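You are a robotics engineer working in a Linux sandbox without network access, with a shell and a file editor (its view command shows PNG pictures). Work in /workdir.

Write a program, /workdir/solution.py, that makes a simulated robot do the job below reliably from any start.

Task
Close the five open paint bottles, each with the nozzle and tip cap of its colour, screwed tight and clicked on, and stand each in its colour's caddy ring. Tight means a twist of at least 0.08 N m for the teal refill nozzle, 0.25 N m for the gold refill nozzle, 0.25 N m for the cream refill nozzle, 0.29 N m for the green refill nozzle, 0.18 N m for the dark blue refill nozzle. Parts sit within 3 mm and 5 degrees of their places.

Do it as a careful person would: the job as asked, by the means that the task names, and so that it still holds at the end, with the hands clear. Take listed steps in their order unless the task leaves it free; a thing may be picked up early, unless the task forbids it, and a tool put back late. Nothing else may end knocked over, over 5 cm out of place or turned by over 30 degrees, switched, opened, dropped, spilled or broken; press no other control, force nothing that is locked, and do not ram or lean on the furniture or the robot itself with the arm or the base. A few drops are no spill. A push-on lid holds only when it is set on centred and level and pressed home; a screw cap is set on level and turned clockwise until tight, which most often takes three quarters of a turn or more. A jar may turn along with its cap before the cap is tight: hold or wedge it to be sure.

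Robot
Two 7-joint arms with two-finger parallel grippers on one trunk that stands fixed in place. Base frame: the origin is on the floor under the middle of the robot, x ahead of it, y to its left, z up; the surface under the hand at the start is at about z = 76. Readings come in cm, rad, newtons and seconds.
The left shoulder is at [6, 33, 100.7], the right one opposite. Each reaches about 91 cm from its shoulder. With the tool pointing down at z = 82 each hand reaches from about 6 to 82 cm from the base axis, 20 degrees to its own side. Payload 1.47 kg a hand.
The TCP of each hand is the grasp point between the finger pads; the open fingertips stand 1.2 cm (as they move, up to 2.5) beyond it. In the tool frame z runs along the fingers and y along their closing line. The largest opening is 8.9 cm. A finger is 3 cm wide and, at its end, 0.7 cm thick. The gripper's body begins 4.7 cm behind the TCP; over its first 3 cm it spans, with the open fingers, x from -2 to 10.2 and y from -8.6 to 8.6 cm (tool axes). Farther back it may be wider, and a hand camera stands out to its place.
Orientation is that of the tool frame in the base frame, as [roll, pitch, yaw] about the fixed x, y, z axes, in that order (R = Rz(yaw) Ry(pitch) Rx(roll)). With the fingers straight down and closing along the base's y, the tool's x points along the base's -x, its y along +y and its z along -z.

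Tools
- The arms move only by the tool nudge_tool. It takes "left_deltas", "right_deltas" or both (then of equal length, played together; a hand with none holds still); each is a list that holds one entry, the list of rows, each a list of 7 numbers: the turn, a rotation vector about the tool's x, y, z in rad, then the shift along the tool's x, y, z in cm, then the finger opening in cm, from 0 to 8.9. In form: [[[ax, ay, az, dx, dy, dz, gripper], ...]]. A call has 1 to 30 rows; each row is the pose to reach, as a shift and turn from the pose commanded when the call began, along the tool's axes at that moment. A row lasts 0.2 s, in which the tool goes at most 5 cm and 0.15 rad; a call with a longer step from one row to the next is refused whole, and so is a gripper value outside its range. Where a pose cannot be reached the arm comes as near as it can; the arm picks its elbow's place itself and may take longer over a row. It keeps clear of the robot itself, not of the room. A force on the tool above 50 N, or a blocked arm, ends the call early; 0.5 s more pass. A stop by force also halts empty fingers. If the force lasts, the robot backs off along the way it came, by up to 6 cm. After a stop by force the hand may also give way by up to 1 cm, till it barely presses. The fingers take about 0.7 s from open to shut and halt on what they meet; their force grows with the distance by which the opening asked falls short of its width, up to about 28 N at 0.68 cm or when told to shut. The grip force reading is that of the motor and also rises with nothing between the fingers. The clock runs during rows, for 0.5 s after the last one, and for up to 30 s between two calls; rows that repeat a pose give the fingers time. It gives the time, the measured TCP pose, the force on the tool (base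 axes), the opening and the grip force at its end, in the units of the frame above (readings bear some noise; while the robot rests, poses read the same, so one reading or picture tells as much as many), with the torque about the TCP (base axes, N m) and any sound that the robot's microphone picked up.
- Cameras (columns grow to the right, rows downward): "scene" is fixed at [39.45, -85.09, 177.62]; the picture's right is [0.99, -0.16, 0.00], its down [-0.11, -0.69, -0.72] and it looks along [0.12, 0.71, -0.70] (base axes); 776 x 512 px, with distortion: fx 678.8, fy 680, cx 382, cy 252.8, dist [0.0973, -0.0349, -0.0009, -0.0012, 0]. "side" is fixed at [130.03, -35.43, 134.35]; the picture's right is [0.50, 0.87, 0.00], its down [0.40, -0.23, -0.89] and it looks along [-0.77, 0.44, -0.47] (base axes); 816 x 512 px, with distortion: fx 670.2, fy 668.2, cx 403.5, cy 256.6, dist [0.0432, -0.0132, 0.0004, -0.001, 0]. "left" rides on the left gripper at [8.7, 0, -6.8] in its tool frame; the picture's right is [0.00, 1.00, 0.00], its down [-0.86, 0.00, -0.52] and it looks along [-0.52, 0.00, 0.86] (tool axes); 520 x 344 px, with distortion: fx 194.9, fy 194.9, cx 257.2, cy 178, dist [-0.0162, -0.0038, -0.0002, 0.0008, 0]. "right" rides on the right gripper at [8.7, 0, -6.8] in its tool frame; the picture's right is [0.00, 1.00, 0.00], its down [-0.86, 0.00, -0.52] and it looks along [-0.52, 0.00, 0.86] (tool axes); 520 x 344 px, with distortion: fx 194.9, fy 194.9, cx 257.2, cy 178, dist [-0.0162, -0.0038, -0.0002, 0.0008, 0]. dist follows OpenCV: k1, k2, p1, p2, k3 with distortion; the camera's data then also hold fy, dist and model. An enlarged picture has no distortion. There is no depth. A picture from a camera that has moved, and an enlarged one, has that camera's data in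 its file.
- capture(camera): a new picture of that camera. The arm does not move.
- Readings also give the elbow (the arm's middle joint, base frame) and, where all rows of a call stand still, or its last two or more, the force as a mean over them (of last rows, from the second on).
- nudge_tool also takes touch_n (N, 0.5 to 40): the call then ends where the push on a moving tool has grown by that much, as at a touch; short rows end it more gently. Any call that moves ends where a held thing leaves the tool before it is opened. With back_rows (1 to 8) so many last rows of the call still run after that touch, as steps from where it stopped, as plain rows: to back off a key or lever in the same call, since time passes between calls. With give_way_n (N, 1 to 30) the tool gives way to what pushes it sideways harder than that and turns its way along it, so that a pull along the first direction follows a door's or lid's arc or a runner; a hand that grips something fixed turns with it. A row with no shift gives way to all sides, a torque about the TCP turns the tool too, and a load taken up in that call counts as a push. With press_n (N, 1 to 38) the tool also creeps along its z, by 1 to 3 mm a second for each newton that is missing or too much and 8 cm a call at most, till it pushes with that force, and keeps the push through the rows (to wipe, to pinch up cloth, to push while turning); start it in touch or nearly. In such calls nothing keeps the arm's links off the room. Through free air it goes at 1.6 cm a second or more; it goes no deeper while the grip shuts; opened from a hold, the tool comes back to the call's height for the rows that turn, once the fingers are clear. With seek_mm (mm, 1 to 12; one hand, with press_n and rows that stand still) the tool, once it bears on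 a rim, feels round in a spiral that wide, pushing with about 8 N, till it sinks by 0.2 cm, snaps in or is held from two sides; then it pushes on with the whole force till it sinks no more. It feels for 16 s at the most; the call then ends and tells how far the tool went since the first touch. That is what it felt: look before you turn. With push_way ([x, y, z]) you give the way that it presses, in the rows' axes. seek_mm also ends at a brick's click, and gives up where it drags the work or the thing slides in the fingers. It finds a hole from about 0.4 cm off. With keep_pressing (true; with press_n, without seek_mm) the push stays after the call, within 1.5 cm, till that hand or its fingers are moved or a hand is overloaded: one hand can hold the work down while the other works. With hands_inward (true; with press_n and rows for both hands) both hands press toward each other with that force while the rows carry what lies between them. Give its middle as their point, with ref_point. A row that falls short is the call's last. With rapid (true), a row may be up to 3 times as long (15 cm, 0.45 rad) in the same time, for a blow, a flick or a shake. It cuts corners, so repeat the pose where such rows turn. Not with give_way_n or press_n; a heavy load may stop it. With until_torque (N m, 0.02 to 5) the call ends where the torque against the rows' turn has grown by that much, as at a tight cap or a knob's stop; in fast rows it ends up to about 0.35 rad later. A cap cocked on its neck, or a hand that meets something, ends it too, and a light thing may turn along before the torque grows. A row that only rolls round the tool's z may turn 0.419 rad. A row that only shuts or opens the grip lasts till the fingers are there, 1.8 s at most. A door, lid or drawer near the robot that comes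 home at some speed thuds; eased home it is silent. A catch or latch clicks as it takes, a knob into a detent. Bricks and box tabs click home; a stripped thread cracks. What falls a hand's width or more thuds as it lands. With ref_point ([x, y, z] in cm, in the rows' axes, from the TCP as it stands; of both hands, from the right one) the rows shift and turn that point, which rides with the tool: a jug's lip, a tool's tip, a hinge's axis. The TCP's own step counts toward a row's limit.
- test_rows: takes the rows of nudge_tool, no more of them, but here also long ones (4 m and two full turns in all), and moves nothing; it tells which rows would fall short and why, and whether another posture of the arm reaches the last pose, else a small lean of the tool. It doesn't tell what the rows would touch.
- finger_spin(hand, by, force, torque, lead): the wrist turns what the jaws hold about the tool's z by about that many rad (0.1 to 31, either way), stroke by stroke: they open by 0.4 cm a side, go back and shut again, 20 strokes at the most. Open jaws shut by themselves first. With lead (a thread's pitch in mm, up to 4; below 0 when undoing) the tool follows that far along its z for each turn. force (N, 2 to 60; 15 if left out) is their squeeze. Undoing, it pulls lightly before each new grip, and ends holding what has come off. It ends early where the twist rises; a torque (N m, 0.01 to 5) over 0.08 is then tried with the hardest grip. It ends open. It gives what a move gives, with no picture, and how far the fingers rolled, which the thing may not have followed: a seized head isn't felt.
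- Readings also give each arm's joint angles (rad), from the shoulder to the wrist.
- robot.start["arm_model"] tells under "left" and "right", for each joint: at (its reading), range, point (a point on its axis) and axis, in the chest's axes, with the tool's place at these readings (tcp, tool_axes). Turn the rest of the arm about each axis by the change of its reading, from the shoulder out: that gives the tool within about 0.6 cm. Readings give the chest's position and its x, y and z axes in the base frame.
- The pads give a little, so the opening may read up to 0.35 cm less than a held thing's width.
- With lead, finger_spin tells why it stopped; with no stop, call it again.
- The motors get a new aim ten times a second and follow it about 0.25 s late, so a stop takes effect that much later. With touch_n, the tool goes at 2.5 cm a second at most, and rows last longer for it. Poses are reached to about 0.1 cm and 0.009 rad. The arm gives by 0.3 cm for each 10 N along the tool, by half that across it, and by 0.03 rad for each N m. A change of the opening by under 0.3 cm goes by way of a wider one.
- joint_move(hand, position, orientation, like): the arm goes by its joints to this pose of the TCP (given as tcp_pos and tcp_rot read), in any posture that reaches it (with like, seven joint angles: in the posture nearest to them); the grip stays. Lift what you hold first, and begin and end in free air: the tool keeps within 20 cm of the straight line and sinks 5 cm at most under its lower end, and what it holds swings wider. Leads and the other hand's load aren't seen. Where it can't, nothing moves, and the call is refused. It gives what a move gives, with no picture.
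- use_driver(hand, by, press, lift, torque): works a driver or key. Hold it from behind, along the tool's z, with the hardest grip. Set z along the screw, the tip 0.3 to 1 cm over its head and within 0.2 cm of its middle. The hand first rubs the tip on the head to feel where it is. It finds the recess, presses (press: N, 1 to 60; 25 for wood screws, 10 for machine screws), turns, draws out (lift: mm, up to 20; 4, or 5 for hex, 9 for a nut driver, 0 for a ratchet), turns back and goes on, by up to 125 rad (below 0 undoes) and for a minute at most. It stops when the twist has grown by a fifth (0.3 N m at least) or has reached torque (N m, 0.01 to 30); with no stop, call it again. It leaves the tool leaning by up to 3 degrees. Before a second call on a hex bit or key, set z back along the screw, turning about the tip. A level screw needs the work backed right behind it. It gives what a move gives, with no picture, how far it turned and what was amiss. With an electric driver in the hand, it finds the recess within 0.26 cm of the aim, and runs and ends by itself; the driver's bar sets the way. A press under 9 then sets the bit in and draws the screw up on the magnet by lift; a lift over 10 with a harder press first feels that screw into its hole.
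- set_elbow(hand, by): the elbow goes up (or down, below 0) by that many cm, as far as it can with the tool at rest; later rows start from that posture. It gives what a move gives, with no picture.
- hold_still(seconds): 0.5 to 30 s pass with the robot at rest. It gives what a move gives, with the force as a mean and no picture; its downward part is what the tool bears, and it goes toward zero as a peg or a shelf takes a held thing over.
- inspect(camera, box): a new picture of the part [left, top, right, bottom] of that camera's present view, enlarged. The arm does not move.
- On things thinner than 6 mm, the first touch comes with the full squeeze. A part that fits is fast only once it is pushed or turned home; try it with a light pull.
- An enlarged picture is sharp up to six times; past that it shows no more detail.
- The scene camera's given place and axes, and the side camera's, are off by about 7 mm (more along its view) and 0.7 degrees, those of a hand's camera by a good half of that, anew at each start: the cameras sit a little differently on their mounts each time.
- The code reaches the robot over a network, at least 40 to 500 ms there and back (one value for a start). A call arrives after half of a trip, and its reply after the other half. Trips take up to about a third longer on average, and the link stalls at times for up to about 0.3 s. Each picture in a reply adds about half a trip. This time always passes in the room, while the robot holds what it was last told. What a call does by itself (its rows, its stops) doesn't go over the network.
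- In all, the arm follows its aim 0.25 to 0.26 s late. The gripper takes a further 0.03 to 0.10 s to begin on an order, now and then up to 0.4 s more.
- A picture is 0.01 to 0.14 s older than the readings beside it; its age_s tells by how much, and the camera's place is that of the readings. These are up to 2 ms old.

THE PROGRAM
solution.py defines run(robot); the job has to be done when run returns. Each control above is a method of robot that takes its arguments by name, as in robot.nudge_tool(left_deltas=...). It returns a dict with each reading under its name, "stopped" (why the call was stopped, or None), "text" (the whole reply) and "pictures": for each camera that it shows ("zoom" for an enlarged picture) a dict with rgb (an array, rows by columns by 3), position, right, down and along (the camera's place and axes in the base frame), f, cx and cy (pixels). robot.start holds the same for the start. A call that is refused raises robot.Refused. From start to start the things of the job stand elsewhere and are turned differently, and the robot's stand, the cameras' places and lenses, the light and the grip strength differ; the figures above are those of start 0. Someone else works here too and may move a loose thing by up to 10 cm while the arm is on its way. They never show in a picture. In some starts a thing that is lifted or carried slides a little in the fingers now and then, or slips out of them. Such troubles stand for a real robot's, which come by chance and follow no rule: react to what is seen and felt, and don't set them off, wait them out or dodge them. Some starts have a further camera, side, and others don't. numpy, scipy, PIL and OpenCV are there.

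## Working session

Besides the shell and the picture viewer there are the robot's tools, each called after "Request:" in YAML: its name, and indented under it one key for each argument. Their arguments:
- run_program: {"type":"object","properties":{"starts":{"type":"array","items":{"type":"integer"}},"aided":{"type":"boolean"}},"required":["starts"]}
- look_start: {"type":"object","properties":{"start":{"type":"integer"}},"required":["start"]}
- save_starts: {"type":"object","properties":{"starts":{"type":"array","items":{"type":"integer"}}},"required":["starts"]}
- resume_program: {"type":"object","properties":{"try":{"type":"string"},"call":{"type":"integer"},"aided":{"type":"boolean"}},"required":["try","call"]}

Start 0 reads:
t: 0.0
left_tcp_pos: [39.28, 24.5, 108.69]
left_tcp_rot: [-3.142, 0.0, 3.142]
left_contact_force: [-0.2, 0.1, 0.1]
left_torque: [0.0, 0.0, -0.03]
left_finger_gap: 8.85
left_grasp_force: 0.0
left_joint angles: [0.613, -0.476, -0.274, 2.131, -0.126, 1.473, -2.763]
left_elbow: [-0.64, 39.13, 128.92]
right_tcp_pos: [37.16, -12.39, 110.85]
right_tcp_rot: [3.142, 0.0, 3.141]
right_contact_force: [-0.1, 0.9, 0.1]
right_torque: [0.0, -0.01, -0.05]
right_finger_gap: 8.87
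right_grasp_force: 0.1
right_joint angles: [1.021, -0.37, -0.344, 1.977, -0.122, 1.513, -2.436]
right_elbow: [4.29, -38.88, 129.6]
chest position: [-0.01, -0.01, 100.71]
chest axes: [[1.0, -0.0002, 0.0], [0.0002, 1.0, 0.0], [0.0, 0.0, 1.0]]
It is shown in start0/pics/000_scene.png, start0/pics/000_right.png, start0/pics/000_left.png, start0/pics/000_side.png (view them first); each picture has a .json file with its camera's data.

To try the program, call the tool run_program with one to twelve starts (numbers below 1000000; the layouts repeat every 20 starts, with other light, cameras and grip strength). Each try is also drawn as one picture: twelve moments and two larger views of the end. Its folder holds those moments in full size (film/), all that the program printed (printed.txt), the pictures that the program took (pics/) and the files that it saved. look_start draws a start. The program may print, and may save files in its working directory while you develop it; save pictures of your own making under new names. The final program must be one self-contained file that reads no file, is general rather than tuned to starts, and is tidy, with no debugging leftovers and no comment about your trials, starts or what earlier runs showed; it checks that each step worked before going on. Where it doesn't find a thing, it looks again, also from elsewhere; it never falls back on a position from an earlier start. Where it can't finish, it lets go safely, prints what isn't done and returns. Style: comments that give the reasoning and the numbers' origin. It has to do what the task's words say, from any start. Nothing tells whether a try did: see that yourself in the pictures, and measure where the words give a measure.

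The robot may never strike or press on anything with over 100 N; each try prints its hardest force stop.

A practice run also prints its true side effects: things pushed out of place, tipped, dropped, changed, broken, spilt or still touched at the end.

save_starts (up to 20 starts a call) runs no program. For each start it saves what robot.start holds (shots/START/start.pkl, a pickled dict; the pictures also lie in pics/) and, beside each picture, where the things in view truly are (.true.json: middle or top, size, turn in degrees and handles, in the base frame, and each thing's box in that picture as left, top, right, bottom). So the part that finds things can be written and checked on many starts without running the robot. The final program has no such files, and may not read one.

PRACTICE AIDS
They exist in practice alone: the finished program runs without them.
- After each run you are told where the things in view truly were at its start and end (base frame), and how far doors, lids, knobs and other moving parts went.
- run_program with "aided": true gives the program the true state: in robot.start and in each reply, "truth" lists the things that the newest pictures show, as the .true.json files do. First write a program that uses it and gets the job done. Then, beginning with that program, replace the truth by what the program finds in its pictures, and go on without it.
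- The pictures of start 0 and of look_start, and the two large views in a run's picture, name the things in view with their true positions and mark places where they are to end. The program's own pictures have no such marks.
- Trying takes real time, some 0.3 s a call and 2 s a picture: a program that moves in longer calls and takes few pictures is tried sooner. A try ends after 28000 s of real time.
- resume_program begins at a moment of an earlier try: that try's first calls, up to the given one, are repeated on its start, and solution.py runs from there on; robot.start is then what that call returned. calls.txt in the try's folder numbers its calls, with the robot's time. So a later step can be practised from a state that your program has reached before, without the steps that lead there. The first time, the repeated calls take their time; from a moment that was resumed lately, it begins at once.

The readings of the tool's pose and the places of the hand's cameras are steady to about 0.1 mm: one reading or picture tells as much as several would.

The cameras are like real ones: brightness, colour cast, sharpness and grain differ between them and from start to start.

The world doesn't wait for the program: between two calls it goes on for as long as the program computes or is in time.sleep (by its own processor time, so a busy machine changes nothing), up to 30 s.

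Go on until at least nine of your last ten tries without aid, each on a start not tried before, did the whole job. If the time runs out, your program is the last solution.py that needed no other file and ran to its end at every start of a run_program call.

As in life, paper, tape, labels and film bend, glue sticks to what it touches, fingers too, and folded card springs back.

```bash
cd /workdir; ls -laR . | head -50; nproc; free -g; python3 -V; python3 -c "import cv2, scipy, numpy; print(cv2.__version__, scipy.__version__, numpy.__version__)"; pip list 2>/dev/null
```

```text
.:
total 16
drwxr-xr-x  4 agent agent 4096 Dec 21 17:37 .
drwxr-xr-x 22 root  root  4096 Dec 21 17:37 ..
drwxr-xr-x  2 agent agent 4096 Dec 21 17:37 pics
drwxr-xr-x  3 agent agent 4096 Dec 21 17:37 start0

./pics:
total 8
drwxr-xr-x 2 agent agent 4096 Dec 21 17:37 .
drwxr-xr-x 4 agent agent 4096 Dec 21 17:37 ..

./start0:
total 12
drwxr-xr-x 3 agent agent 4096 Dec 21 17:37 .
drwxr-xr-x 4 agent agent 4096 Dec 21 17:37 ..
drwxr-xr-x 2 agent agent 4096 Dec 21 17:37 pics

./start0/pics:
total 1568
drwxr-xr-x 2 agent agent   4096 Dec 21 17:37 .
drwxr-xr-x 3 agent agent   4096 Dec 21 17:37 ..
-rw-r--r-- 1 agent agent    268 Jan  1  1970 000_left.json
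-rw-r--r-- 1 agent agent 282437 Jan  1  1970 000_left.png
-rw-r--r-- 1 agent agent    273 Jan  1  1970 000_right.json
-rw-r--r-- 1 agent agent 249665 Jan  1  1970 000_right.png
-rw-r--r-- 1 agent agent    277 Jan  1  1970 000_scene.json
-rw-r--r-- 1 agent agent 514117 Jan  1  1970 000_scene.png
-rw-r--r-- 1 agent agent    273 Jan  1  1970 000_side.json
-rw-r--r-- 1 agent agent 528640 Jan  1  1970 000_side.png
2
               total        used        free      shared  buff/cache   available
Mem:               3           0           3           0           0           3
Swap:              0           0           0
Python 3.13.15
4.12.0 1.16.1 2.3.5
```

View /workdir/start0/pics/000_scene.png

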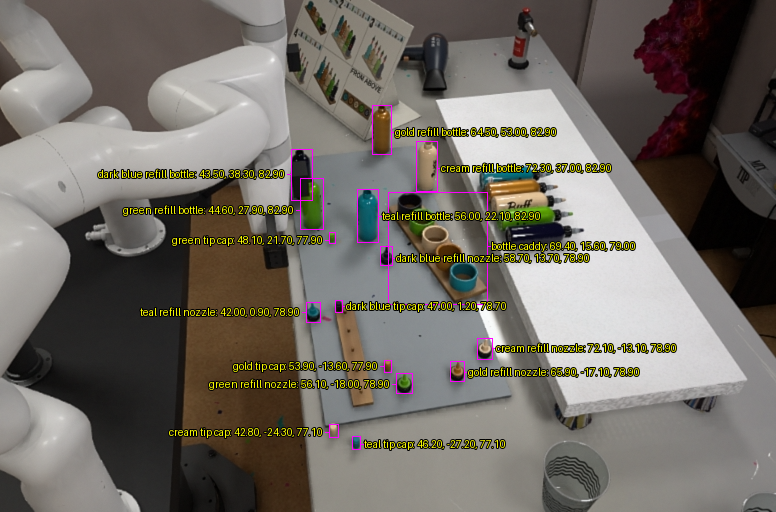

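View /workdir/start0/pics/000_right.png

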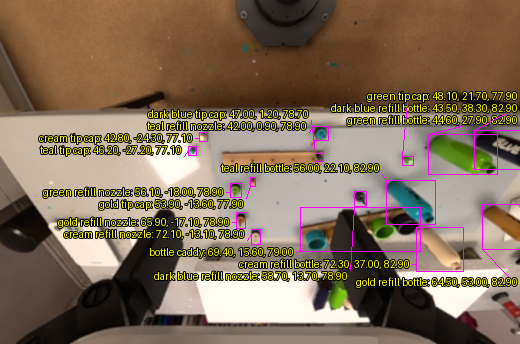

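View /workdir/start0/pics/000_left.png

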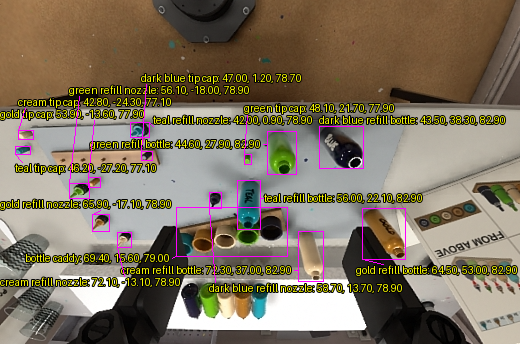

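View /workdir/start0/pics/000_side.png

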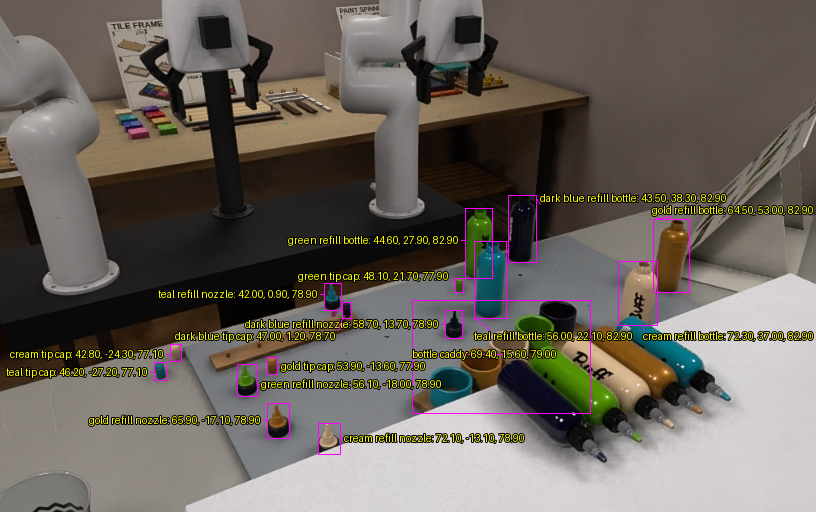

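Request:
save_starts:
  starts: [0,1,2,3,4,5,6,7,8,9,10,11,12,13,14,15,16,17,18,19]

```text
shots/0: start.pkl, pics/000_scene.true.json, pics/000_right.true.json, pics/000_left.true.json, pics/000_side.true.json
shots/1: start.pkl, pics/000_scene.true.json, pics/000_right.true.json, pics/000_left.true.json, pics/000_side.true.json
shots/2: start.pkl, pics/000_scene.true.json, pics/000_right.true.json, pics/000_left.true.json, pics/000_side.true.json
shots/3: start.pkl, pics/000_scene.true.json, pics/000_right.true.json, pics/000_left.true.json, pics/000_side.true.json
shots/4: start.pkl, pics/000_scene.true.json, pics/000_right.true.json, pics/000_left.true.json, pics/000_side.true.json
shots/5: start.pkl, pics/000_scene.true.json, pics/000_right.true.json, pics/000_left.true.json, pics/000_side.true.json
shots/6: start.pkl, pics/000_scene.true.json, pics/000_right.true.json, pics/000_left.true.json, pics/000_side.true.json
shots/7: start.pkl, pics/000_scene.true.json, pics/000_right.true.json, pics/000_left.true.json, pics/000_side.true.json
shots/8: start.pkl, pics/000_scene.true.json, pics/000_right.true.json, pics/000_left.true.json, pics/000_side.true.json
shots/9: start.pkl, pics/000_scene.true.json, pics/000_right.true.json, pics/000_left.true.json, pics/000_side.true.json
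shots/10: start.pkl, pics/000_scene.true.json, pics/000_right.true.json, pics/000_left.true.json, pics/000_side.true.json
shots/11: start.pkl, pics/000_scene.true.json, pics/000_right.true.json, pics/000_left.true.json, pics/000_side.true.json
shots/12: start.pkl, pics/000_scene.true.json, pics/000_right.true.json, pics/000_left.true.json, pics/000_side.true.json
shots/13: start.pkl, pics/000_scene.true.json, pics/000_right.true.json, pics/000_left.true.json, pics/000_side.true.json
shots/14: start.pkl, pics/000_scene.true.json, pics/000_right.true.json, pics/000_left.true.json, pics/000_side.true.json
shots/15: start.pkl, pics/000_scene.true.json, pics/000_right.true.json, pics/000_left.true.json, pics/000_side.true.json
shots/16: start.pkl, pics/000_scene.true.json, pics/000_right.true.json, pics/000_left.true.json, pics/000_side.true.json
shots/17: start.pkl, pics/000_scene.true.json, pics/000_right.true.json, pics/000_left.true.json, pics/000_side.true.json
shots/18: start.pkl, pics/000_scene.true.json, pics/000_right.true.json, pics/000_left.true.json, pics/000_side.true.json
shots/19: start.pkl, pics/000_scene.true.json, pics/000_right.true.json, pics/000_left.true.json, pics/000_side.true.json
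```

```bash
cd /workdir; cat start0/pics/*.json
```

```text
{"position": [30.52, 24.6, 115.53], "right": [-0.0004, 1.0, 0.0008], "down": [0.8557, 0.0, 0.5174], "along": [0.5174, 0.001, -0.8557], "f": 194.9, "cx": 257.2, "cy": 178.0, "fy": 194.9, "dist": [-0.0162, -0.0038, -0.0002, 0.0008, 0], "model": "radial", "age_s": 0.044}{"position": [28.42, -12.46, 117.6], "right": [-0.0006, 1.0, 0.0006], "down": [0.8558, 0.0002, 0.5174], "along": [0.5174, 0.0009, -0.8558], "f": 194.9, "cx": 257.2, "cy": 178.0, "fy": 194.9, "dist": [-0.0162, -0.0038, -0.0002, 0.0008, 0], "model": "radial", "age_s": 0.032}{"position": [39.45, -85.09, 177.62], "right": [0.9866, -0.1633, 0.0], "down": [-0.1137, -0.6864, -0.7183], "along": [0.1173, 0.7086, -0.6958], "f": 678.8, "cx": 382.0, "cy": 252.8, "fy": 680.0, "dist": [0.0973, -0.0349, -0.0009, -0.0012, 0], "model": "radial", "age_s": 0.033}{"position": [130.03, -35.43, 134.35], "right": [0.4971, 0.8677, 0.0], "down": [0.4037, -0.2313, -0.8852], "along": [-0.7681, 0.44, -0.4653], "f": 670.2, "cx": 403.5, "cy": 256.6, "fy": 668.2, "dist": [0.0432, -0.0132, 0.0004, -0.001, 0], "model": "radial", "age_s": 0.037}
```

```bash
cd /workdir; ls shots/0 shots/0/pics; cat shots/0/pics/000_scene.true.json; python3 -c "
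import pickle
s=pickle.load(open('shots/0/start.pkl','rb'))
for k,v in s.items():
    if k=='pictures':
        for c,p in v.items(): print(c,{a:(b if a!='rgb' else b.shape) for a,b in p.items()})
    else: print(k,repr(v))
"
```

```text
shots/0:
pics
start.pkl

shots/0/pics:
000_left.json
000_left.png
000_left.true.json
000_right.json
000_right.png
000_right.true.json
000_scene.json
000_scene.png
000_scene.true.json
000_side.json
000_side.png
000_side.true.json
{"time_s": 0.0, "things": [{"name": "bottle caddy", "centre": [69.4, 15.6, 79.0], "size": [31.0, 7.6, 4.4], "yaw": 105.0, "tilt": 0, "foot_top_z": [76.8, 81.2], "box": [388, 192, 487, 304]}, {"name": "teal refill bottle", "centre": [56.0, 22.1, 82.9], "size": [4.4, 4.4, 12.2], "yaw": -92.0, "tilt": 0, "foot_top_z": [76.8, 89.0], "box": [357, 189, 378, 242]}, {"name": "gold refill bottle", "centre": [64.5, 53.0, 82.9], "size": [4.4, 4.4, 12.2], "yaw": -89.0, "tilt": 0, "foot_top_z": [76.8, 89.0], "box": [372, 105, 391, 154]}, {"name": "cream refill bottle", "centre": [72.3, 37.0, 82.9], "size": [4.4, 4.4, 12.2], "yaw": 41.0, "tilt": 0, "foot_top_z": [76.8, 89.0], "box": [416, 141, 437, 191]}, {"name": "green refill bottle", "centre": [44.6, 27.9, 82.9], "size": [4.4, 4.4, 12.2], "yaw": 81.0, "tilt": 0, "foot_top_z": [76.8, 89.0], "box": [300, 178, 323, 229]}, {"name": "dark blue refill bottle", "centre": [43.5, 38.3, 82.9], "size": [4.4, 4.4, 12.2], "yaw": -29.0, "tilt": 0, "foot_top_z": [76.8, 89.0], "box": [291, 149, 312, 200]}, {"name": "teal refill nozzle", "centre": [42.0, 0.9, 78.9], "size": [2.5, 2.5, 4.2], "yaw": -135.0, "tilt": 0, "foot_top_z": [76.8, 81.0], "box": [306, 302, 320, 322]}, {"name": "teal tip cap", "centre": [46.2, -27.2, 77.1], "size": [1.3, 1.3, 2.2], "yaw": 78.0, "tilt": 0, "foot_top_z":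 [76.0, 78.2], "box": [352, 436, 360, 449]}, {"name": "gold refill nozzle", "centre": [65.9, -17.1, 78.9], "size": [2.5, 2.5, 4.2], "yaw": -105.0, "tilt": 0, "foot_top_z": [76.8, 81.0], "box": [450, 361, 464, 381]}, {"name": "gold tip cap", "centre": [53.9, -13.6, 77.9], "size": [1.3, 1.3, 2.2], "yaw": 42.0, "tilt": 0, "foot_top_z": [76.8, 79.0], "box": [384, 360, 391, 372]}, {"name": "cream refill nozzle", "centre": [72.1, -13.1, 78.9], "size": [2.5, 2.5, 4.2], "yaw": -113.0, "tilt": 0, "foot_top_z": [76.8, 81.0], "box": [477, 338, 492, 359]}, {"name": "cream tip cap", "centre": [42.8, -24.3, 77.1], "size": [1.3, 1.3, 2.2], "yaw": 93.0, "tilt": 0, "foot_top_z": [76.0, 78.2], "box": [329, 424, 338, 437]}, {"name": "green refill nozzle", "centre": [56.1, -18.0, 78.9], "size": [2.5, 2.5, 4.2], "yaw": -137.0, "tilt": 0, "foot_top_z": [76.8, 81.0], "box": [396, 373, 412, 393]}, {"name": "green tip cap", "centre": [48.1, 21.7, 77.9], "size": [1.3, 1.3, 2.2], "yaw": -177.0, "tilt": 0, "foot_top_z": [76.8, 79.0], "box": [329, 232, 335, 243]}, {"name": "dark blue refill nozzle", "centre": [58.7, 13.7, 78.9], "size": [2.5, 2.5, 4.2], "yaw": 145.0, "tilt": 0, "foot_top_z": [76.8, 81.0], "box": [380, 246, 392, 265]}, {"name": "dark blue tip cap", "centre": [47.0, 1.2, 78.7], "size": [1.3, 1.3, 2.2], "yaw": -12.0, "tilt": 0, "foot_top_z": [77.6, 79.8], "box": [335, 300, 342, 312]}]}stopped None
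text 't: 0.0\nleft_tcp_pos: [39.28, 24.5, 108.69]\nleft_tcp_rot: [-3.142, 0.0, 3.142]\nleft_contact_force: [-0.2, 0.1, 0.1]\nleft_torque: [0.0, 0.0, -0.03]\nleft_finger_gap: 8.85\nleft_grasp_force: 0.0\nleft_joint angles: [0.613, -0.476, -0.274, 2.131, -0.126, 1.473, -2.763]\nleft_elbow: [-0.64, 39.13, 128.92]\nright_tcp_pos: [37.16, -12.39, 110.85]\nright_tcp_rot: [3.142, 0.0, 3.141]\nright_contact_force: [-0.1, 0.9, 0.1]\nright_torque: [0.0, -0.01, -0.05]\nright_finger_gap: 8.87\nright_grasp_force: 0.1\nright_joint angles: [1.021, -0.37, -0.344, 1.977, -0.122, 1.513, -2.436]\nright_elbow: [4.29, -38.88, 129.6]\nchest position: [-0.01, -0.01, 100.71]\nchest axes: [[1.0, -0.0002, 0.0], [0.0002, 1.0, 0.0], [0.0, 0.0, 1.0]]'
t 0.0
left_tcp_pos [39.28, 24.5, 108.69]
left_tcp_rot [-3.142, 0.0, 3.142]
left_contact_force [-0.2, 0.1, 0.1]
left_torque [0.0, 0.0, -0.03]
left_finger_gap 8.85
left_grasp_force 0.0
left_joint angles [0.613, -0.476, -0.274, 2.131, -0.126, 1.473, -2.763]
left_elbow [-0.64, 39.13, 128.92]
right_tcp_pos [37.16, -12.39, 110.85]
right_tcp_rot [3.142, 0.0, 3.141]
right_contact_force [-0.1, 0.9, 0.1]
right_torque [0.0, -0.01, -0.05]
right_finger_gap 8.87
right_grasp_force 0.1
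right_joint angles [1.021, -0.37, -0.344, 1.977, -0.122, 1.513, -2.436]
right_elbow [4.29, -38.88, 129.6]
chest position [-0.01, -0.01, 100.71]
chest axes [[1.0, -0.0002, 0.0], [0.0002, 1.0, 0.0], [0.0, 0.0, 1.0]]
scene {'position': array([ 39.45, -85.09, 177.62]), 'right': array([ 0.9866, -0.1633,  0.    ]), 'down': array([-0.1137, -0.6864, -0.7183]), 'along': array([ 0.1173,  0.7086, -0.6958]), 'f': 678.8, 'cx': 382.0, 'cy': 252.8, 'fy': 680.0, 'dist': array([ 0.0973, -0.0349, -0.0009, -0.0012,  0.    ]), 'model': 'radial', 'age_s': 0.033, 'rgb': (512, 776, 3)}
right {'position': array([ 28.42, -12.46, 117.6 ]), 'right': array([-6.e-04,  1.e+00,  6.e-04]), 'down': array([8.558e-01, 2.000e-04, 5.174e-01]), 'along': array([ 0.5174,  0.0009, -0.8558]), 'f': 194.9, 'cx': 257.2, 'cy': 178.0, 'fy': 194.9, 'dist': array([-0.0162, -0.0038, -0.0002,  0.0008,  0.    ]), 'model': 'radial', 'age_s': 0.032, 'rgb': (344, 520, 3)}
left {'position': array([ 30.52,  24.6 , 115.53]), 'right': array([-4.e-04,  1.e+00,  8.e-04]), 'down': array([0.8557, 0.    , 0.5174]), 'along': array([ 0.5174,  0.001 , -0.8557]), 'f': 194.9, 'cx': 257.2, 'cy': 178.0, 'fy': 194.9, 'dist': array([-0.0162, -0.0038, -0.0002,  0.0008,  0.    ]), 'model': 'radial', 'age_s': 0.044, 'rgb': (344, 520, 3)}
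side {'position': array([130.03, -35.43, 134.35]), 'right': array([0.4971, 0.8677, 0.    ]), 'down': array([ 0.4037, -0.2313, -0.8852]), 'along': array([-0.7681,  0.44  , -0.4653]), 'f': 670.2, 'cx': 403.5, 'cy': 256.6, 'fy': 668.2, 'dist': array([ 0.0432, -0.0132,  0.0004, -0.001 ,  0.    ]), 'model': 'radial', 'age_s': 0.037, 'rgb': (512, 816, 3)}
arm_model {'left': {'at': [0.61261, -0.47647, -0.27454, 2.13035, -0.12531, 1.47323, -2.76216], 'range': [[-3.05433, 3.05433], [-2.02458, 2.05949], [-3.05433, 3.05433], [-0.05236, 3.15905], [-3.05433, 3.05433], [-1.65806, 3.10669], [-3.05433, 3.05433]], 'point': [[6.0, 33.0, 0.0], [6.0, 33.0, 0.0], [-5.0, 40.73, 26.04], [-0.5, 39.31, 28.35], [32.21, 27.3, 32.67], [32.21, 27.3, 32.67], [39.27, 24.49, 22.97]], 'axis': [[0.0, 0.0, -1.0], [0.575, 0.8182, 0.0], [0.3753, -0.2637, -0.8886], [0.3563, 0.9261, -0.1244], [-0.9244, 0.3687, 0.0975], [0.3705, 0.9288, 0.0], [0.0, 0.0, 1.0]], 'slides': [False, False, False, False, False, False, False], 'tcp': [39.27, 24.49, 7.99], 'tool_axes': [[-1.0, 0.0002, 0.0], [0.0002, 1.0, 0.0], [0.0, 0.0, -1.0]]}, 'right': {'at': [1.02119, -0.37018, -0.34453, 1.97816, -0.12287, 1.51407, -2.43596], 'range': [[-3.05433, 3.05433], [-2.02458, 2.05949], [-3.05433, 3.05433], [-0.05236, 3.15905], [-3.05433, 3.05433], [-1.65806, 3.10669], [-3.05433, 3.05433]], 'point': [[6.0, -33.0, 0.0], [6.0, -33.0, 0.0], [0.46, -42.04, 27.32], [4.38, -39.04, 29.1], [31.36, -17.31, 34.84], [31.36, -17.31, 34.84], [37.15, -12.38, 25.14]], 'axis': [[0.0, 0.0, 1.0], [-0.8528, 0.5223, 0.0], [-0.189, -0.3085, 0.9323], [-0.6381, 0.7602, 0.1222], [0.7602, 0.6473, -0.0567], [-0.6483, 0.7614, -0.0001], [0.0, -0.0001, -1.0]], 'slides': [False, False, False, False, False, False, False], 'tcp': [37.15, -12.38, 10.16], 'tool_axes': [[-1.0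, 0.0002, 0.0], [0.0002, 1.0, -0.0001], [0.0, -0.0001, -1.0]]}}
```

```bash
mkdir -p /workdir/dev /workdir/v; cd /workdir; cat > dev/common.py <<'E'
import pickle, json, glob, os, numpy as np, cv2
from PIL import Image
def load(s):
    st=pickle.load(open(f'/workdir/shots/{s}/start.pkl','rb'))
    tr={}
    for f in glob.glob(f'/workdir/shots/{s}/pics/*.true.json'):
        for t in json.load(open(f))['things']: tr[t['name']]=t
    return st,tr
E
python3 - <<'E'
import sys; sys.path.insert(0,'dev')
from common import *
for s in range(20):
    st,tr=load(s)
    print('---',s,list(st['pictures']),st['left_tcp_pos'],st['right_tcp_pos'],st['chest position'], len(tr))
    c=tr['bottle caddy']; print('caddy',c['centre'],c['size'],c['yaw'])
    for col in ['teal','gold','cream','green','dark blue']:
        o=[]
        for p in ['refill bottle','refill nozzle','tip cap']:
            t=tr.get(col+' '+p)
            o.append('%s %s t%s'%(t['centre'],t['size'],t['tilt']) if t else None)
        print('  ',col,o)
E
```

```text
--- 0 ['scene', 'right', 'left', 'side'] [39.28, 24.5, 108.69] [37.16, -12.39, 110.85] [-0.01, -0.01, 100.71] 16
caddy [69.4, 15.6, 79.0] [31.0, 7.6, 4.4] 105.0
   teal ['[56.0, 22.1, 82.9] [4.4, 4.4, 12.2] t0', '[42.0, 0.9, 78.9] [2.5, 2.5, 4.2] t0', '[46.2, -27.2, 77.1] [1.3, 1.3, 2.2] t0']
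   gold ['[64.5, 53.0, 82.9] [4.4, 4.4, 12.2] t0', '[65.9, -17.1, 78.9] [2.5, 2.5, 4.2] t0', '[53.9, -13.6, 77.9] [1.3, 1.3, 2.2] t0']
   cream ['[72.3, 37.0, 82.9] [4.4, 4.4, 12.2] t0', '[72.1, -13.1, 78.9] [2.5, 2.5, 4.2] t0', '[42.8, -24.3, 77.1] [1.3, 1.3, 2.2] t0']
   green ['[44.6, 27.9, 82.9] [4.4, 4.4, 12.2] t0', '[56.1, -18.0, 78.9] [2.5, 2.5, 4.2] t0', '[48.1, 21.7, 77.9] [1.3, 1.3, 2.2] t0']
   dark blue ['[43.5, 38.3, 82.9] [4.4, 4.4, 12.2] t0', '[58.7, 13.7, 78.9] [2.5, 2.5, 4.2] t0', '[47.0, 1.2, 78.7] [1.3, 1.3, 2.2] t0']
--- 1 ['scene', 'right', 'left', 'side'] [43.02, 17.02, 107.11] [36.53, -14.15, 111.09] [0.0, -0.01, 100.71] 16
caddy [63.0, 5.0, 79.0] [31.0, 7.6, 4.4] -90.0
   teal ['[52.0, 16.6, 82.9] [4.4, 4.4, 12.2] t0', '[51.0, -14.6, 78.9] [2.5, 2.5, 4.2] t0', '[54.0, -2.8, 77.9] [1.3, 1.3, 2.2] t0']
   gold ['[65.0, 49.2, 78.2] [4.4, 4.4, 12.2] t90', '[71.8, 7.2, 78.1] [2.5, 2.5, 4.2] t0', '[38.2, 1.9, 77.9] [1.3, 1.3, 2.2] t0']
   cream ['[69.4, 35.9, 82.9] [4.4, 4.4, 12.2] t0', '[59.3, -27.1, 78.9] [2.5, 2.5, 4.2] t0', '[43.7, -17.7, 78.7] [1.3, 1.3, 2.2] t0']
   green ['[38.1, 16.9, 82.9] [4.4, 4.4, 12.2] t0', '[55.3, -9.4, 78.9] [2.5, 2.5, 4.2] t0', '[34.7, -8.8, 77.1] [1.3, 1.3, 2.2] t0']
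   dark blue ['[46.8, 30.8, 82.9] [4.4, 4.4, 12.2] t0', '[51.0, -24.8, 78.9] [2.5, 2.5, 4.2] t0', '[48.4, -9.5, 77.9] [1.3, 1.3, 2.2] t0']
--- 2 ['scene', 'right', 'left', 'side'] [41.98, 19.47, 107.5] [43.46, -15.89, 101.47] [0.01, -0.02, 100.7] 16
caddy [66.5, 11.0, 79.0] [31.0, 7.6, 4.4] 99.0
   teal ['[40.7, 18.2, 82.9] [4.4, 4.4, 12.2] t0', '[47.0, -36.4, 78.1] [2.5, 2.5, 4.2] t0', '[41.0, -10.0, 77.9] [1.3, 1.3, 2.2] t0']
   gold ['[69.9, 47.2, 82.9] [4.4, 4.4, 12.2] t0', '[75.7, -15.8, 76.9] [2.5, 2.5, 4.2] t111', '[50.3, -14.1, 77.9] [1.3, 1.3, 2.2] t0']
   cream ['[62.9, 48.5, 82.9] [4.4, 4.4, 12.2] t0', '[63.4, -14.7, 78.9] [2.5, 2.5, 4.2] t0', '[49.7, -32.1, 77.1] [1.3, 1.3, 2.2] t0']
   green ['[54.8, 19.3, 82.9] [4.4, 4.4, 12.2] t0', '[48.5, 4.0, 78.9] [2.5, 2.5, 4.2] t0', '[46.7, -31.6, 77.1] [1.3, 1.3, 2.2] t0']
   dark blue ['[48.0, 58.4, 78.2] [4.4, 4.4, 12.2] t90', '[56.7, -29.9, 78.1] [2.5, 2.5, 4.2] t0', '[51.6, -8.6, 77.9] [1.3, 1.3, 2.2] t0']
--- 3 ['scene', 'right', 'left', 'side'] [40.34, 22.68, 103.19] [36.38, -14.55, 109.08] [-0.0, -0.0, 100.68] 16
caddy [68.6, 10.9, 79.0] [31.0, 7.6, 4.4] -92.0
   teal ['[59.6, 17.6, 82.9] [4.4, 4.4, 12.2] t0', '[55.6, -3.9, 78.9] [2.5, 2.5, 4.2] t0', '[56.5, -15.0, 77.9] [1.3, 1.3, 2.2] t0']
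   gold ['[72.3, 44.5, 82.9] [4.4, 4.4, 12.2] t0', '[73.1, -16.9, 78.9] [2.5, 2.5, 4.2] t0', '[53.7, 5.3, 77.9] [1.3, 1.3, 2.2] t0']
   cream ['[66.0, 33.0, 82.9] [4.4, 4.4, 12.2] t0', '[81.3, 3.5, 76.9] [2.5, 2.5, 4.2] t111', '[56.9, -23.0, 77.9] [1.3, 1.3, 2.2] t0']
   green ['[44.3, 14.4, 82.9] [4.4, 4.4, 12.2] t0', '[44.2, -0.7, 78.9] [2.5, 2.5, 4.2] t0', '[56.8, 5.2, 77.9] [1.3, 1.3, 2.2] t0']
   dark blue ['[54.2, 26.7, 82.9] [4.4, 4.4, 12.2] t0', '[40.0, -15.4, 78.1] [2.5, 2.5, 4.2] t0', '[47.9, -17.9, 78.7] [1.3, 1.3, 2.2] t0']
--- 4 ['scene', 'right', 'left', 'side'] [33.81, 19.74, 111.97] [38.5, -7.16, 108.06] [-0.01, 0.01, 100.72] 16
caddy [73.0, 15.0, 79.0] [31.0, 7.6, 4.4] -90.0
   teal ['[61.4, 47.0, 82.9] [4.4, 4.4, 12.2] t0', '[62.5, 2.0, 78.9] [2.5, 2.5, 4.2] t0', '[50.4, -6.3, 77.9] [1.3, 1.3, 2.2] t0']
   gold ['[76.8, 44.3, 82.9] [4.4, 4.4, 12.2] t0', '[68.3, -25.4, 78.1] [2.5, 2.5, 4.2] t0', '[64.7, 16.2, 77.9] [1.3, 1.3, 2.2] t0']
   cream ['[82.1, 26.6, 82.6] [4.4, 4.4, 12.2] t11', '[77.3, -18.9, 78.9] [2.5, 2.5, 4.2] t0', '[52.5, 13.5, 77.9] [1.3, 1.3, 2.2] t0']
   green ['[68.2, 47.3, 82.9] [4.4, 4.4, 12.2] t0', '[61.5, 10.6, 78.9] [2.5, 2.5, 4.2] t0', '[55.4, -25.1, 77.1] [1.3, 1.3, 2.2] t0']
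   dark blue ['[64.8, 22.7, 82.9] [4.4, 4.4, 12.2] t0', '[47.5, 10.5, 78.9] [2.5, 2.5, 4.2] t0', '[48.9, 4.3, 77.9] [1.3, 1.3, 2.2] t0']
--- 5 ['scene', 'right', 'left', 'side'] [42.64, 18.0, 107.67] [37.05, -12.67, 107.73] [-0.01, 0.02, 100.7] 16
caddy [62.2, 6.1, 79.0] [31.0, 7.6, 4.4] -90.0
   teal ['[46.8, 12.0, 82.9] [4.4, 4.4, 12.2] t0', '[48.1, -12.0, 78.9] [2.5, 2.5, 4.2] t0', '[41.1, -1.8, 77.9] [1.3, 1.3, 2.2] t0']
   gold ['[68.1, 39.8, 82.9] [4.4, 4.4, 12.2] t0', '[66.2, -30.9, 78.9] [2.5, 2.5, 4.2] t0', '[54.8, -24.8, 77.9] [1.3, 1.3, 2.2] t0']
   cream ['[66.1, 31.4, 82.9] [4.4, 4.4, 12.2] t0', '[61.5, -13.8, 78.9] [2.5, 2.5, 4.2] t0', '[44.5, -18.3, 78.7] [1.3, 1.3, 2.2] t0']
   green ['[55.8, 41.4, 82.9] [4.4, 4.4, 12.2] t0', '[55.8, -1.1, 78.9] [2.5, 2.5, 4.2] t0', '[45.0, 0.7, 77.9] [1.3, 1.3, 2.2] t0']
   dark blue ['[37.7, 5.8, 82.9] [4.4, 4.4, 12.2] t0', '[51.5, -39.5, 78.1] [2.5, 2.5, 4.2] t0', '[39.8, 13.4, 77.9] [1.3, 1.3, 2.2] t0']
--- 6 ['scene', 'right', 'left', 'side'] [37.39, 11.64, 110.03] [42.87, -28.06, 106.93] [-0.0, -0.01, 100.71] 16
caddy [67.3, -4.0, 79.0] [31.0, 7.6, 4.4] -89.0
   teal ['[58.2, 6.9, 82.9] [4.4, 4.4, 12.2] t0', '[54.1, -41.2, 78.9] [2.5, 2.5, 4.2] t0', '[51.7, -6.1, 77.9] [1.3, 1.3, 2.2] t0']
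   gold ['[65.6, 23.0, 82.9] [4.4, 4.4, 12.2] t0', '[64.7, -28.9, 78.9] [2.5, 2.5, 4.2] t0', '[56.7, -19.3, 77.9] [1.3, 1.3, 2.2] t0']
   cream ['[73.3, 28.9, 82.9] [4.4, 4.4, 12.2] t0', '[63.0, -40.2, 78.9] [2.5, 2.5, 4.2] t0', '[44.2, -15.4, 77.9] [1.3, 1.3, 2.2] t0']
   green ['[48.0, 39.8, 78.2] [4.4, 4.4, 12.2] t90', '[57.4, -1.1, 78.9] [2.5, 2.5, 4.2] t0', '[56.5, -10.3, 77.9] [1.3, 1.3, 2.2] t0']
   dark blue ['[44.9, 10.6, 82.9] [4.4, 4.4, 12.2] t0', '[44.5, -4.9, 78.9] [2.5, 2.5, 4.2] t0', '[44.7, -31.9, 77.9] [1.3, 1.3, 2.2] t0']
--- 7 ['scene', 'right', 'left', 'side'] [43.78, 14.98, 103.87] [36.31, -14.66, 109.78] [0.01, 0.01, 100.7] 16
caddy [62.6, -6.2, 79.0] [31.0, 7.6, 4.4] -88.0
   teal ['[40.4, 9.3, 82.9] [4.4, 4.4, 12.2] t0', '[34.8, -15.6, 78.1] [2.5, 2.5, 4.2] t0', '[51.8, -20.3, 77.9] [1.3, 1.3, 2.2] t0']
   gold ['[66.9, 29.5, 82.9] [4.4, 4.4, 12.2] t0', '[60.9, -33.3, 78.9] [2.5, 2.5, 4.2] t0', '[55.4, -8.2, 77.9] [1.3, 1.3, 2.2] t0']
   cream ['[66.0, 18.5, 82.9] [4.4, 4.4, 12.2] t0', '[65.0, -43.7, 78.9] [2.5, 2.5, 4.2] t0', '[47.3, -20.6, 77.9] [1.3, 1.3, 2.2] t0']
   green ['[50.2, 8.5, 82.9] [4.4, 4.4, 12.2] t0', '[37.9, -0.6, 78.9] [2.5, 2.5, 4.2] t0', '[48.1, -40.0, 77.9] [1.3, 1.3, 2.2] t0']
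   dark blue ['[48.9, 40.5, 78.2] [4.4, 4.4, 12.2] t90', '[43.0, -13.0, 78.9] [2.5, 2.5, 4.2] t0', '[45.1, -6.4, 77.9] [1.3, 1.3, 2.2] t0']
--- 8 ['scene', 'right', 'left', 'side'] [38.8, 5.39, 105.74] [37.99, -26.41, 111.1] [0.01, 0.01, 100.7] 16
caddy [63.0, -5.0, 79.0] [31.0, 7.6, 4.4] -90.0
   teal ['[51.7, 0.2, 82.9] [4.4, 4.4, 12.2] t0', '[50.3, -9.3, 78.9] [2.5, 2.5, 4.2] t0', '[54.4, -8.3, 77.9] [1.3, 1.3, 2.2] t0']
   gold ['[59.7, 31.4, 82.9] [4.4, 4.4, 12.2] t0', '[62.3, -48.9, 76.9] [2.5, 2.5, 4.2] t111', '[34.8, -20.3, 77.1] [1.3, 1.3, 2.2] t0']
   cream ['[67.4, 24.0, 82.9] [4.4, 4.4, 12.2] t0', '[65.7, -29.8, 78.9] [2.5, 2.5, 4.2] t0', '[43.1, -13.4, 77.9] [1.3, 1.3, 2.2] t0']
   green ['[46.1, 21.6, 82.9] [4.4, 4.4, 12.2] t0', '[54.6, -21.8, 78.9] [2.5, 2.5, 4.2] t0', '[54.7, -43.7, 77.1] [1.3, 1.3, 2.2] t0']
   dark blue ['[38.1, 16.1, 82.9] [4.4, 4.4, 12.2] t0', '[35.7, -11.5, 78.1] [2.5, 2.5, 4.2] t0', '[56.6, -37.2, 77.9] [1.3, 1.3, 2.2] t0']
--- 9 ['scene', 'right', 'left', 'side'] [43.28, 16.41, 105.18] [33.63, -20.06, 111.97] [-0.01, 0.01, 100.71] 16
caddy [73.0, 5.0, 79.0] [31.0, 7.6, 4.4] -90.0
   teal ['[51.8, 21.2, 82.9] [4.4, 4.4, 12.2] t0', '[44.9, -4.6, 78.1] [2.5, 2.5, 4.2] t0', '[56.8, -6.3, 77.9] [1.3, 1.3, 2.2] t0']
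   gold ['[67.6, 40.3, 82.9] [4.4, 4.4, 12.2] t0', '[76.0, -14.6, 78.9] [2.5, 2.5, 4.2] t0', '[45.8, 5.6, 77.1] [1.3, 1.3, 2.2] t0']
   cream ['[75.5, 25.6, 82.9] [4.4, 4.4, 12.2] t0', '[73.4, -19.7, 78.9] [2.5, 2.5, 4.2] t0', '[51.1, -13.4, 77.9] [1.3, 1.3, 2.2] t0']
   green ['[57.2, 42.4, 82.9] [4.4, 4.4, 12.2] t0', '[62.9, -26.0, 78.9] [2.5, 2.5, 4.2] t0', '[68.5, -26.6, 77.9] [1.3, 1.3, 2.2] t0']
   dark blue ['[61.9, 5.5, 82.9] [4.4, 4.4, 12.2] t0', '[61.5, -17.4, 78.9] [2.5, 2.5, 4.2] t0', '[51.5, -35.6, 77.1] [1.3, 1.3, 2.2] t0']
--- 10 ['scene', 'right', 'left', 'side'] [50.19, 8.31, 108.55] [41.99, -32.99, 106.45] [-0.01, 0.0, 100.71] 16
caddy [67.8, -9.3, 79.0] [31.0, 7.6, 4.4] -85.0
   teal ['[58.1, 32.1, 82.9] [4.4, 4.4, 12.2] t0', '[53.0, -8.5, 78.9] [2.5, 2.5, 4.2] t0', '[41.6, -32.0, 77.9] [1.3, 1.3, 2.2] t0']
   gold ['[71.7, 22.7, 82.9] [4.4, 4.4, 12.2] t0', '[68.1, -43.2, 78.9] [2.5, 2.5, 4.2] t0', '[59.2, -39.5, 77.9] [1.3, 1.3, 2.2] t0']
   cream ['[70.7, 31.0, 82.9] [4.4, 4.4, 12.2] t0', '[71.2, -37.4, 78.9] [2.5, 2.5, 4.2] t0', '[43.8, -29.5, 77.9] [1.3, 1.3, 2.2] t0']
   green ['[46.2, 4.5, 82.9] [4.4, 4.4, 12.2] t0', '[57.4, -17.2, 78.9] [2.5, 2.5, 4.2] t0', '[48.1, -14.6, 77.9] [1.3, 1.3, 2.2] t0']
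   dark blue ['[43.7, 25.9, 82.9] [4.4, 4.4, 12.2] t0', '[48.4, -4.0, 78.9] [2.5, 2.5, 4.2] t0', '[59.3, -44.7, 76.6] [1.3, 1.3, 2.2] t88']
--- 11 ['scene', 'right', 'left', 'side'] [38.9, 4.44, 107.87] [45.57, -34.88, 102.24] [-0.01, 0.0, 100.7] 16
caddy [70.1, -2.6, 79.0] [31.0, 7.6, 4.4] 86.0
   teal ['[44.4, 3.3, 82.9] [4.4, 4.4, 12.2] t0', '[61.3, -5.6, 78.9] [2.5, 2.5, 4.2] t0', '[61.9, -11.0, 77.9] [1.3, 1.3, 2.2] t0']
   gold ['[64.2, 36.6, 82.9] [4.4, 4.4, 12.2] t0', '[65.4, -37.7, 78.9] [2.5, 2.5, 4.2] t0', '[47.8, -39.7, 77.1] [1.3, 1.3, 2.2] t0']
   cream ['[73.8, 17.0, 82.9] [4.4, 4.4, 12.2] t0', '[64.1, -31.3, 78.9] [2.5, 2.5, 4.2] t0', '[41.7, -38.9, 77.1] [1.3, 1.3, 2.2] t0']
   green ['[62.9, 25.1, 82.9] [4.4, 4.4, 12.2] t0', '[61.0, -48.1, 78.1] [2.5, 2.5, 4.2] t0', '[56.8, 12.0, 77.9] [1.3, 1.3, 2.2] t0']
   dark blue ['[53.5, 6.2, 82.9] [4.4, 4.4, 12.2] t0', '[60.3, -42.9, 78.1] [2.5, 2.5, 4.2] t0', '[42.1, -4.2, 77.9] [1.3, 1.3, 2.2] t0']
--- 12 ['scene', 'right', 'left', 'side'] [38.49, 7.15, 108.45] [41.99, -32.98, 106.64] [-0.01, 0.01, 100.71] 16
caddy [64.1, -5.2, 79.0] [31.0, 7.6, 4.4] -91.0
   teal ['[56.0, 25.6, 82.9] [4.4, 4.4, 12.2] t0', '[34.3, -34.1, 78.1] [2.5, 2.5, 4.2] t0', '[49.3, -3.1, 77.9] [1.3, 1.3, 2.2] t0']
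   gold ['[65.3, 30.9, 82.9] [4.4, 4.4, 12.2] t0', '[65.3, -33.3, 78.9] [2.5, 2.5, 4.2] t0', '[43.9, 6.3, 77.9] [1.3, 1.3, 2.2] t0']
   cream ['[69.3, 23.7, 82.9] [4.4, 4.4, 12.2] t0', '[76.8, -11.2, 76.9] [2.5, 2.5, 4.2] t111', '[55.5, -38.3, 77.9] [1.3, 1.3, 2.2] t0']
   green ['[48.3, 29.3, 82.9] [4.4, 4.4, 12.2] t0', '[49.2, -39.1, 78.9] [2.5, 2.5, 4.2] t0', '[56.5, 1.2, 77.9] [1.3, 1.3, 2.2] t0']
   dark blue ['[55.7, -7.5, 82.9] [4.4, 4.4, 12.2] t0', '[50.8, -16.6, 78.9] [2.5, 2.5, 4.2] t0', '[38.4, -29.0, 77.9] [1.3, 1.3, 2.2] t0']
--- 13 ['scene', 'right', 'left', 'side'] [41.47, 20.56, 103.69] [41.79, -19.9, 102.13] [-0.0, 0.0, 100.7] 16
caddy [63.0, 5.0, 79.0] [31.0, 7.6, 4.4] -90.0
   teal ['[37.8, 18.1, 82.9] [4.4, 4.4, 12.2] t0', '[56.9, -20.8, 78.9] [2.5, 2.5, 4.2] t0', '[45.2, -27.8, 78.7] [1.3, 1.3, 2.2] t0']
   gold ['[60.0, 38.9, 82.9] [4.4, 4.4, 12.2] t0', '[65.6, -13.6, 78.9] [2.5, 2.5, 4.2] t0', '[47.8, -1.1, 77.9] [1.3, 1.3, 2.2] t0']
   cream ['[67.9, 31.6, 82.9] [4.4, 4.4, 12.2] t0', '[65.9, -30.2, 78.9] [2.5, 2.5, 4.2] t0', '[35.4, -19.5, 77.1] [1.3, 1.3, 2.2] t0']
   green ['[49.5, 10.7, 82.9] [4.4, 4.4, 12.2] t0', '[53.7, -1.5, 78.9] [2.5, 2.5, 4.2] t0', '[35.0, 8.1, 77.1] [1.3, 1.3, 2.2] t0']
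   dark blue ['[49.2, 51.2, 78.2] [4.4, 4.4, 12.2] t90', '[55.4, -38.1, 76.9] [2.5, 2.5, 4.2] t111', '[55.7, 3.5, 77.9] [1.3, 1.3, 2.2] t0']
--- 14 ['scene', 'right', 'left', 'side'] [39.91, 23.44, 109.29] [37.09, -12.55, 109.24] [0.01, -0.01, 100.7] 16
caddy [73.8, -1.4, 79.0] [31.0, 7.6, 4.4] 89.0
   teal ['[49.5, 47.8, 78.2] [4.4, 4.4, 12.2] t90', '[62.7, -22.3, 78.9] [2.5, 2.5, 4.2] t0', '[56.2, -16.1, 77.9] [1.3, 1.3, 2.2] t0']
   gold ['[69.7, 29.5, 82.9] [4.4, 4.4, 12.2] t0', '[67.0, -43.6, 76.9] [2.5, 2.5, 4.2] t111', '[49.7, 12.1, 77.9] [1.3, 1.3, 2.2] t0']
   cream ['[68.7, 44.2, 78.2] [4.4, 4.4, 12.2] t90', '[69.1, -32.5, 78.9] [2.5, 2.5, 4.2] t0', '[43.4, -32.1, 77.9] [1.3, 1.3, 2.2] t0']
   green ['[42.9, 9.9, 82.9] [4.4, 4.4, 12.2] t0', '[62.4, 9.9, 78.9] [2.5, 2.5, 4.2] t0', '[50.7, -9.9, 77.9] [1.3, 1.3, 2.2] t0']
   dark blue ['[48.6, 19.8, 82.9] [4.4, 4.4, 12.2] t0', '[45.5, -6.0, 78.9] [2.5, 2.5, 4.2] t0', '[54.3, -12.8, 77.9] [1.3, 1.3, 2.2] t0']
--- 15 ['scene', 'right', 'left', 'side'] [43.44, 15.98, 106.56] [42.21, -18.96, 103.73] [-0.01, -0.01, 100.69] 16
caddy [68.0, 0.0, 79.0] [31.0, 7.6, 4.4] -90.0
   teal ['[50.0, 9.4, 82.9] [4.4, 4.4, 12.2] t0', '[58.1, -34.0, 78.9] [2.5, 2.5, 4.2] t0', '[58.4, -39.1, 77.1] [1.3, 1.3, 2.2] t0']
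   gold ['[76.9, 26.3, 82.6] [4.4, 4.4, 12.2] t16', '[74.9, -27.5, 78.9] [2.5, 2.5, 4.2] t0', '[44.3, 13.4, 77.9] [1.3, 1.3, 2.2] t0']
   cream ['[64.7, 31.0, 82.9] [4.4, 4.4, 12.2] t0', '[66.9, -20.4, 78.9] [2.5, 2.5, 4.2] t0', '[55.2, -2.8, 77.9] [1.3, 1.3, 2.2] t0']
   green ['[59.1, 14.0, 82.9] [4.4, 4.4, 12.2] t0', '[63.4, -33.5, 78.9] [2.5, 2.5, 4.2] t0', '[52.4, -3.4, 77.9] [1.3, 1.3, 2.2] t0']
   dark blue ['[51.1, 46.4, 78.2] [4.4, 4.4, 12.2] t90', '[56.4, -25.8, 78.9] [2.5, 2.5, 4.2] t0', '[59.6, -9.9, 77.9] [1.3, 1.3, 2.2] t0']
--- 16 ['scene', 'right', 'left', 'side'] [40.74, 21.97, 104.73] [37.41, -11.6, 109.38] [-0.01, 0.01, 100.69] 16
caddy [58.0, 10.0, 79.0] [31.0, 7.6, 4.4] -90.0
   teal ['[32.1, 21.5, 82.9] [4.4, 4.4, 12.2] t0', '[35.6, -35.3, 78.1] [2.5, 2.5, 4.2] t0', '[36.0, 8.2, 77.9] [1.3, 1.3, 2.2] t0']
   gold ['[60.9, 32.5, 82.9] [4.4, 4.4, 12.2] t0', '[53.1, -21.1, 78.9] [2.5, 2.5, 4.2] t0', '[44.6, 23.9, 77.9] [1.3, 1.3, 2.2] t0']
   cream ['[66.9, 41.2, 82.6] [4.4, 4.4, 12.2] t17', '[56.7, -27.1, 78.9] [2.5, 2.5, 4.2] t0', '[33.0, -0.2, 77.9] [1.3, 1.3, 2.2] t0']
   green ['[39.4, 22.6, 82.9] [4.4, 4.4, 12.2] t0', '[51.5, -34.2, 78.1] [2.5, 2.5, 4.2] t0', '[30.8, -25.4, 77.1] [1.3, 1.3, 2.2] t0']
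   dark blue ['[32.2, 37.2, 82.9] [4.4, 4.4, 12.2] t0', '[47.6, -6.1, 78.9] [2.5, 2.5, 4.2] t0', '[52.4, -14.3, 77.9] [1.3, 1.3, 2.2] t0']
--- 17 ['scene', 'right', 'left', 'side'] [42.04, 19.35, 105.57] [41.21, -21.06, 105.36] [0.0, 0.01, 100.71] 16
caddy [62.6, 4.1, 79.0] [31.0, 7.6, 4.4] -91.0
   teal ['[54.4, 17.8, 82.9] [4.4, 4.4, 12.2] t0', '[45.7, -4.4, 78.9] [2.5, 2.5, 4.2] t0', '[54.4, -25.2, 77.9] [1.3, 1.3, 2.2] t0']
   gold ['[63.8, 41.8, 82.9] [4.4, 4.4, 12.2] t0', '[67.2, -15.9, 78.9] [2.5, 2.5, 4.2] t0', '[36.5, -14.4, 77.9] [1.3, 1.3, 2.2] t0']
   cream ['[58.1, 26.2, 82.9] [4.4, 4.4, 12.2] t0', '[70.7, -27.0, 78.4] [2.5, 2.5, 4.2] t20', '[46.8, -22.1, 77.9] [1.3, 1.3, 2.2] t0']
   green ['[46.7, 11.1, 82.9] [4.4, 4.4, 12.2] t0', '[56.0, -20.0, 78.9] [2.5, 2.5, 4.2] t0', '[40.5, -3.1, 77.9] [1.3, 1.3, 2.2] t0']
   dark blue ['[44.4, 2.1, 82.9] [4.4, 4.4, 12.2] t0', '[56.0, -33.6, 78.9] [2.5, 2.5, 4.2] t0', '[50.1, -6.7, 77.9] [1.3, 1.3, 2.2] t0']
--- 18 ['scene', 'right', 'left', 'side'] [40.33, 22.68, 107.84] [37.23, -12.11, 108.23] [0.01, 0.0, 100.7] 16
caddy [63.8, 10.4, 79.0] [31.0, 7.6, 4.4] -89.0
   teal ['[45.3, 47.6, 82.9] [4.4, 4.4, 12.2] t0', '[53.4, -9.2, 78.9] [2.5, 2.5, 4.2] t0', '[40.5, 5.4, 77.9] [1.3, 1.3, 2.2] t0']
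   gold ['[64.0, 57.1, 78.2] [4.4, 4.4, 12.2] t90', '[57.7, -24.5, 78.9] [2.5, 2.5, 4.2] t0', '[49.6, 11.6, 77.9] [1.3, 1.3, 2.2] t0']
   cream ['[62.6, 41.1, 82.9] [4.4, 4.4, 12.2] t0', '[69.7, -12.2, 78.9] [2.5, 2.5, 4.2] t0', '[57.0, -14.2, 77.9] [1.3, 1.3, 2.2] t0']
   green ['[53.8, 37.6, 82.9] [4.4, 4.4, 12.2] t0', '[46.1, 8.3, 78.9] [2.5, 2.5, 4.2] t0', '[47.4, 24.1, 77.9] [1.3, 1.3, 2.2] t0']
   dark blue ['[43.5, 14.2, 82.9] [4.4, 4.4, 12.2] t0', '[55.2, 2.6, 78.9] [2.5, 2.5, 4.2] t0', '[40.8, -23.6, 77.9] [1.3, 1.3, 2.2] t0']
--- 19 ['scene', 'right', 'left', 'side'] [49.01, 44.74, 109.48] [44.92, -11.11, 103.59] [0.0, 0.0, 100.68] 16
caddy [67.2, 17.3, 79.0] [31.0, 7.6, 4.4] 90.0
   teal ['[55.9, 9.0, 82.9] [4.4, 4.4, 12.2] t0', '[58.3, 14.1, 78.9] [2.5, 2.5, 4.2] t0', '[54.9, -18.0, 77.9] [1.3, 1.3, 2.2] t0']
   gold ['[72.1, 52.4, 82.9] [4.4, 4.4, 12.2] t0', '[75.8, -13.7, 78.9] [2.5, 2.5, 4.2] t0', '[46.1, -2.0, 77.9] [1.3, 1.3, 2.2] t0']
   cream ['[73.9, 38.2, 82.9] [4.4, 4.4, 12.2] t0', '[74.5, -5.0, 78.9] [2.5, 2.5, 4.2] t0', '[49.7, -26.0, 77.1] [1.3, 1.3, 2.2] t0']
   green ['[46.5, 37.7, 82.9] [4.4, 4.4, 12.2] t0', '[40.3, 6.6, 78.1] [2.5, 2.5, 4.2] t0', '[57.5, -7.0, 77.9] [1.3, 1.3, 2.2] t0']
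   dark blue ['[53.9, 53.8, 82.9] [4.4, 4.4, 12.2] t0', '[60.8, -15.6, 78.9] [2.5, 2.5, 4.2] t0', '[49.7, 14.6, 77.9] [1.3, 1.3, 2.2] t0']
```

```bash
cd /workdir; python3 - <<'E'
import sys; sys.path.insert(0,'dev')
from common import *
for g in range(0,20,4):
    ims=[load(s)[0]['pictures']['scene']['rgb'] for s in range(g,g+4)]
    ims=[cv2.resize(i,(776,512)) for i in ims]
    Image.fromarray(np.vstack([np.hstack(ims[:2]),np.hstack(ims[2:])])).save(f'v/scene{g}.png')
E
```

```text
(no output)
```

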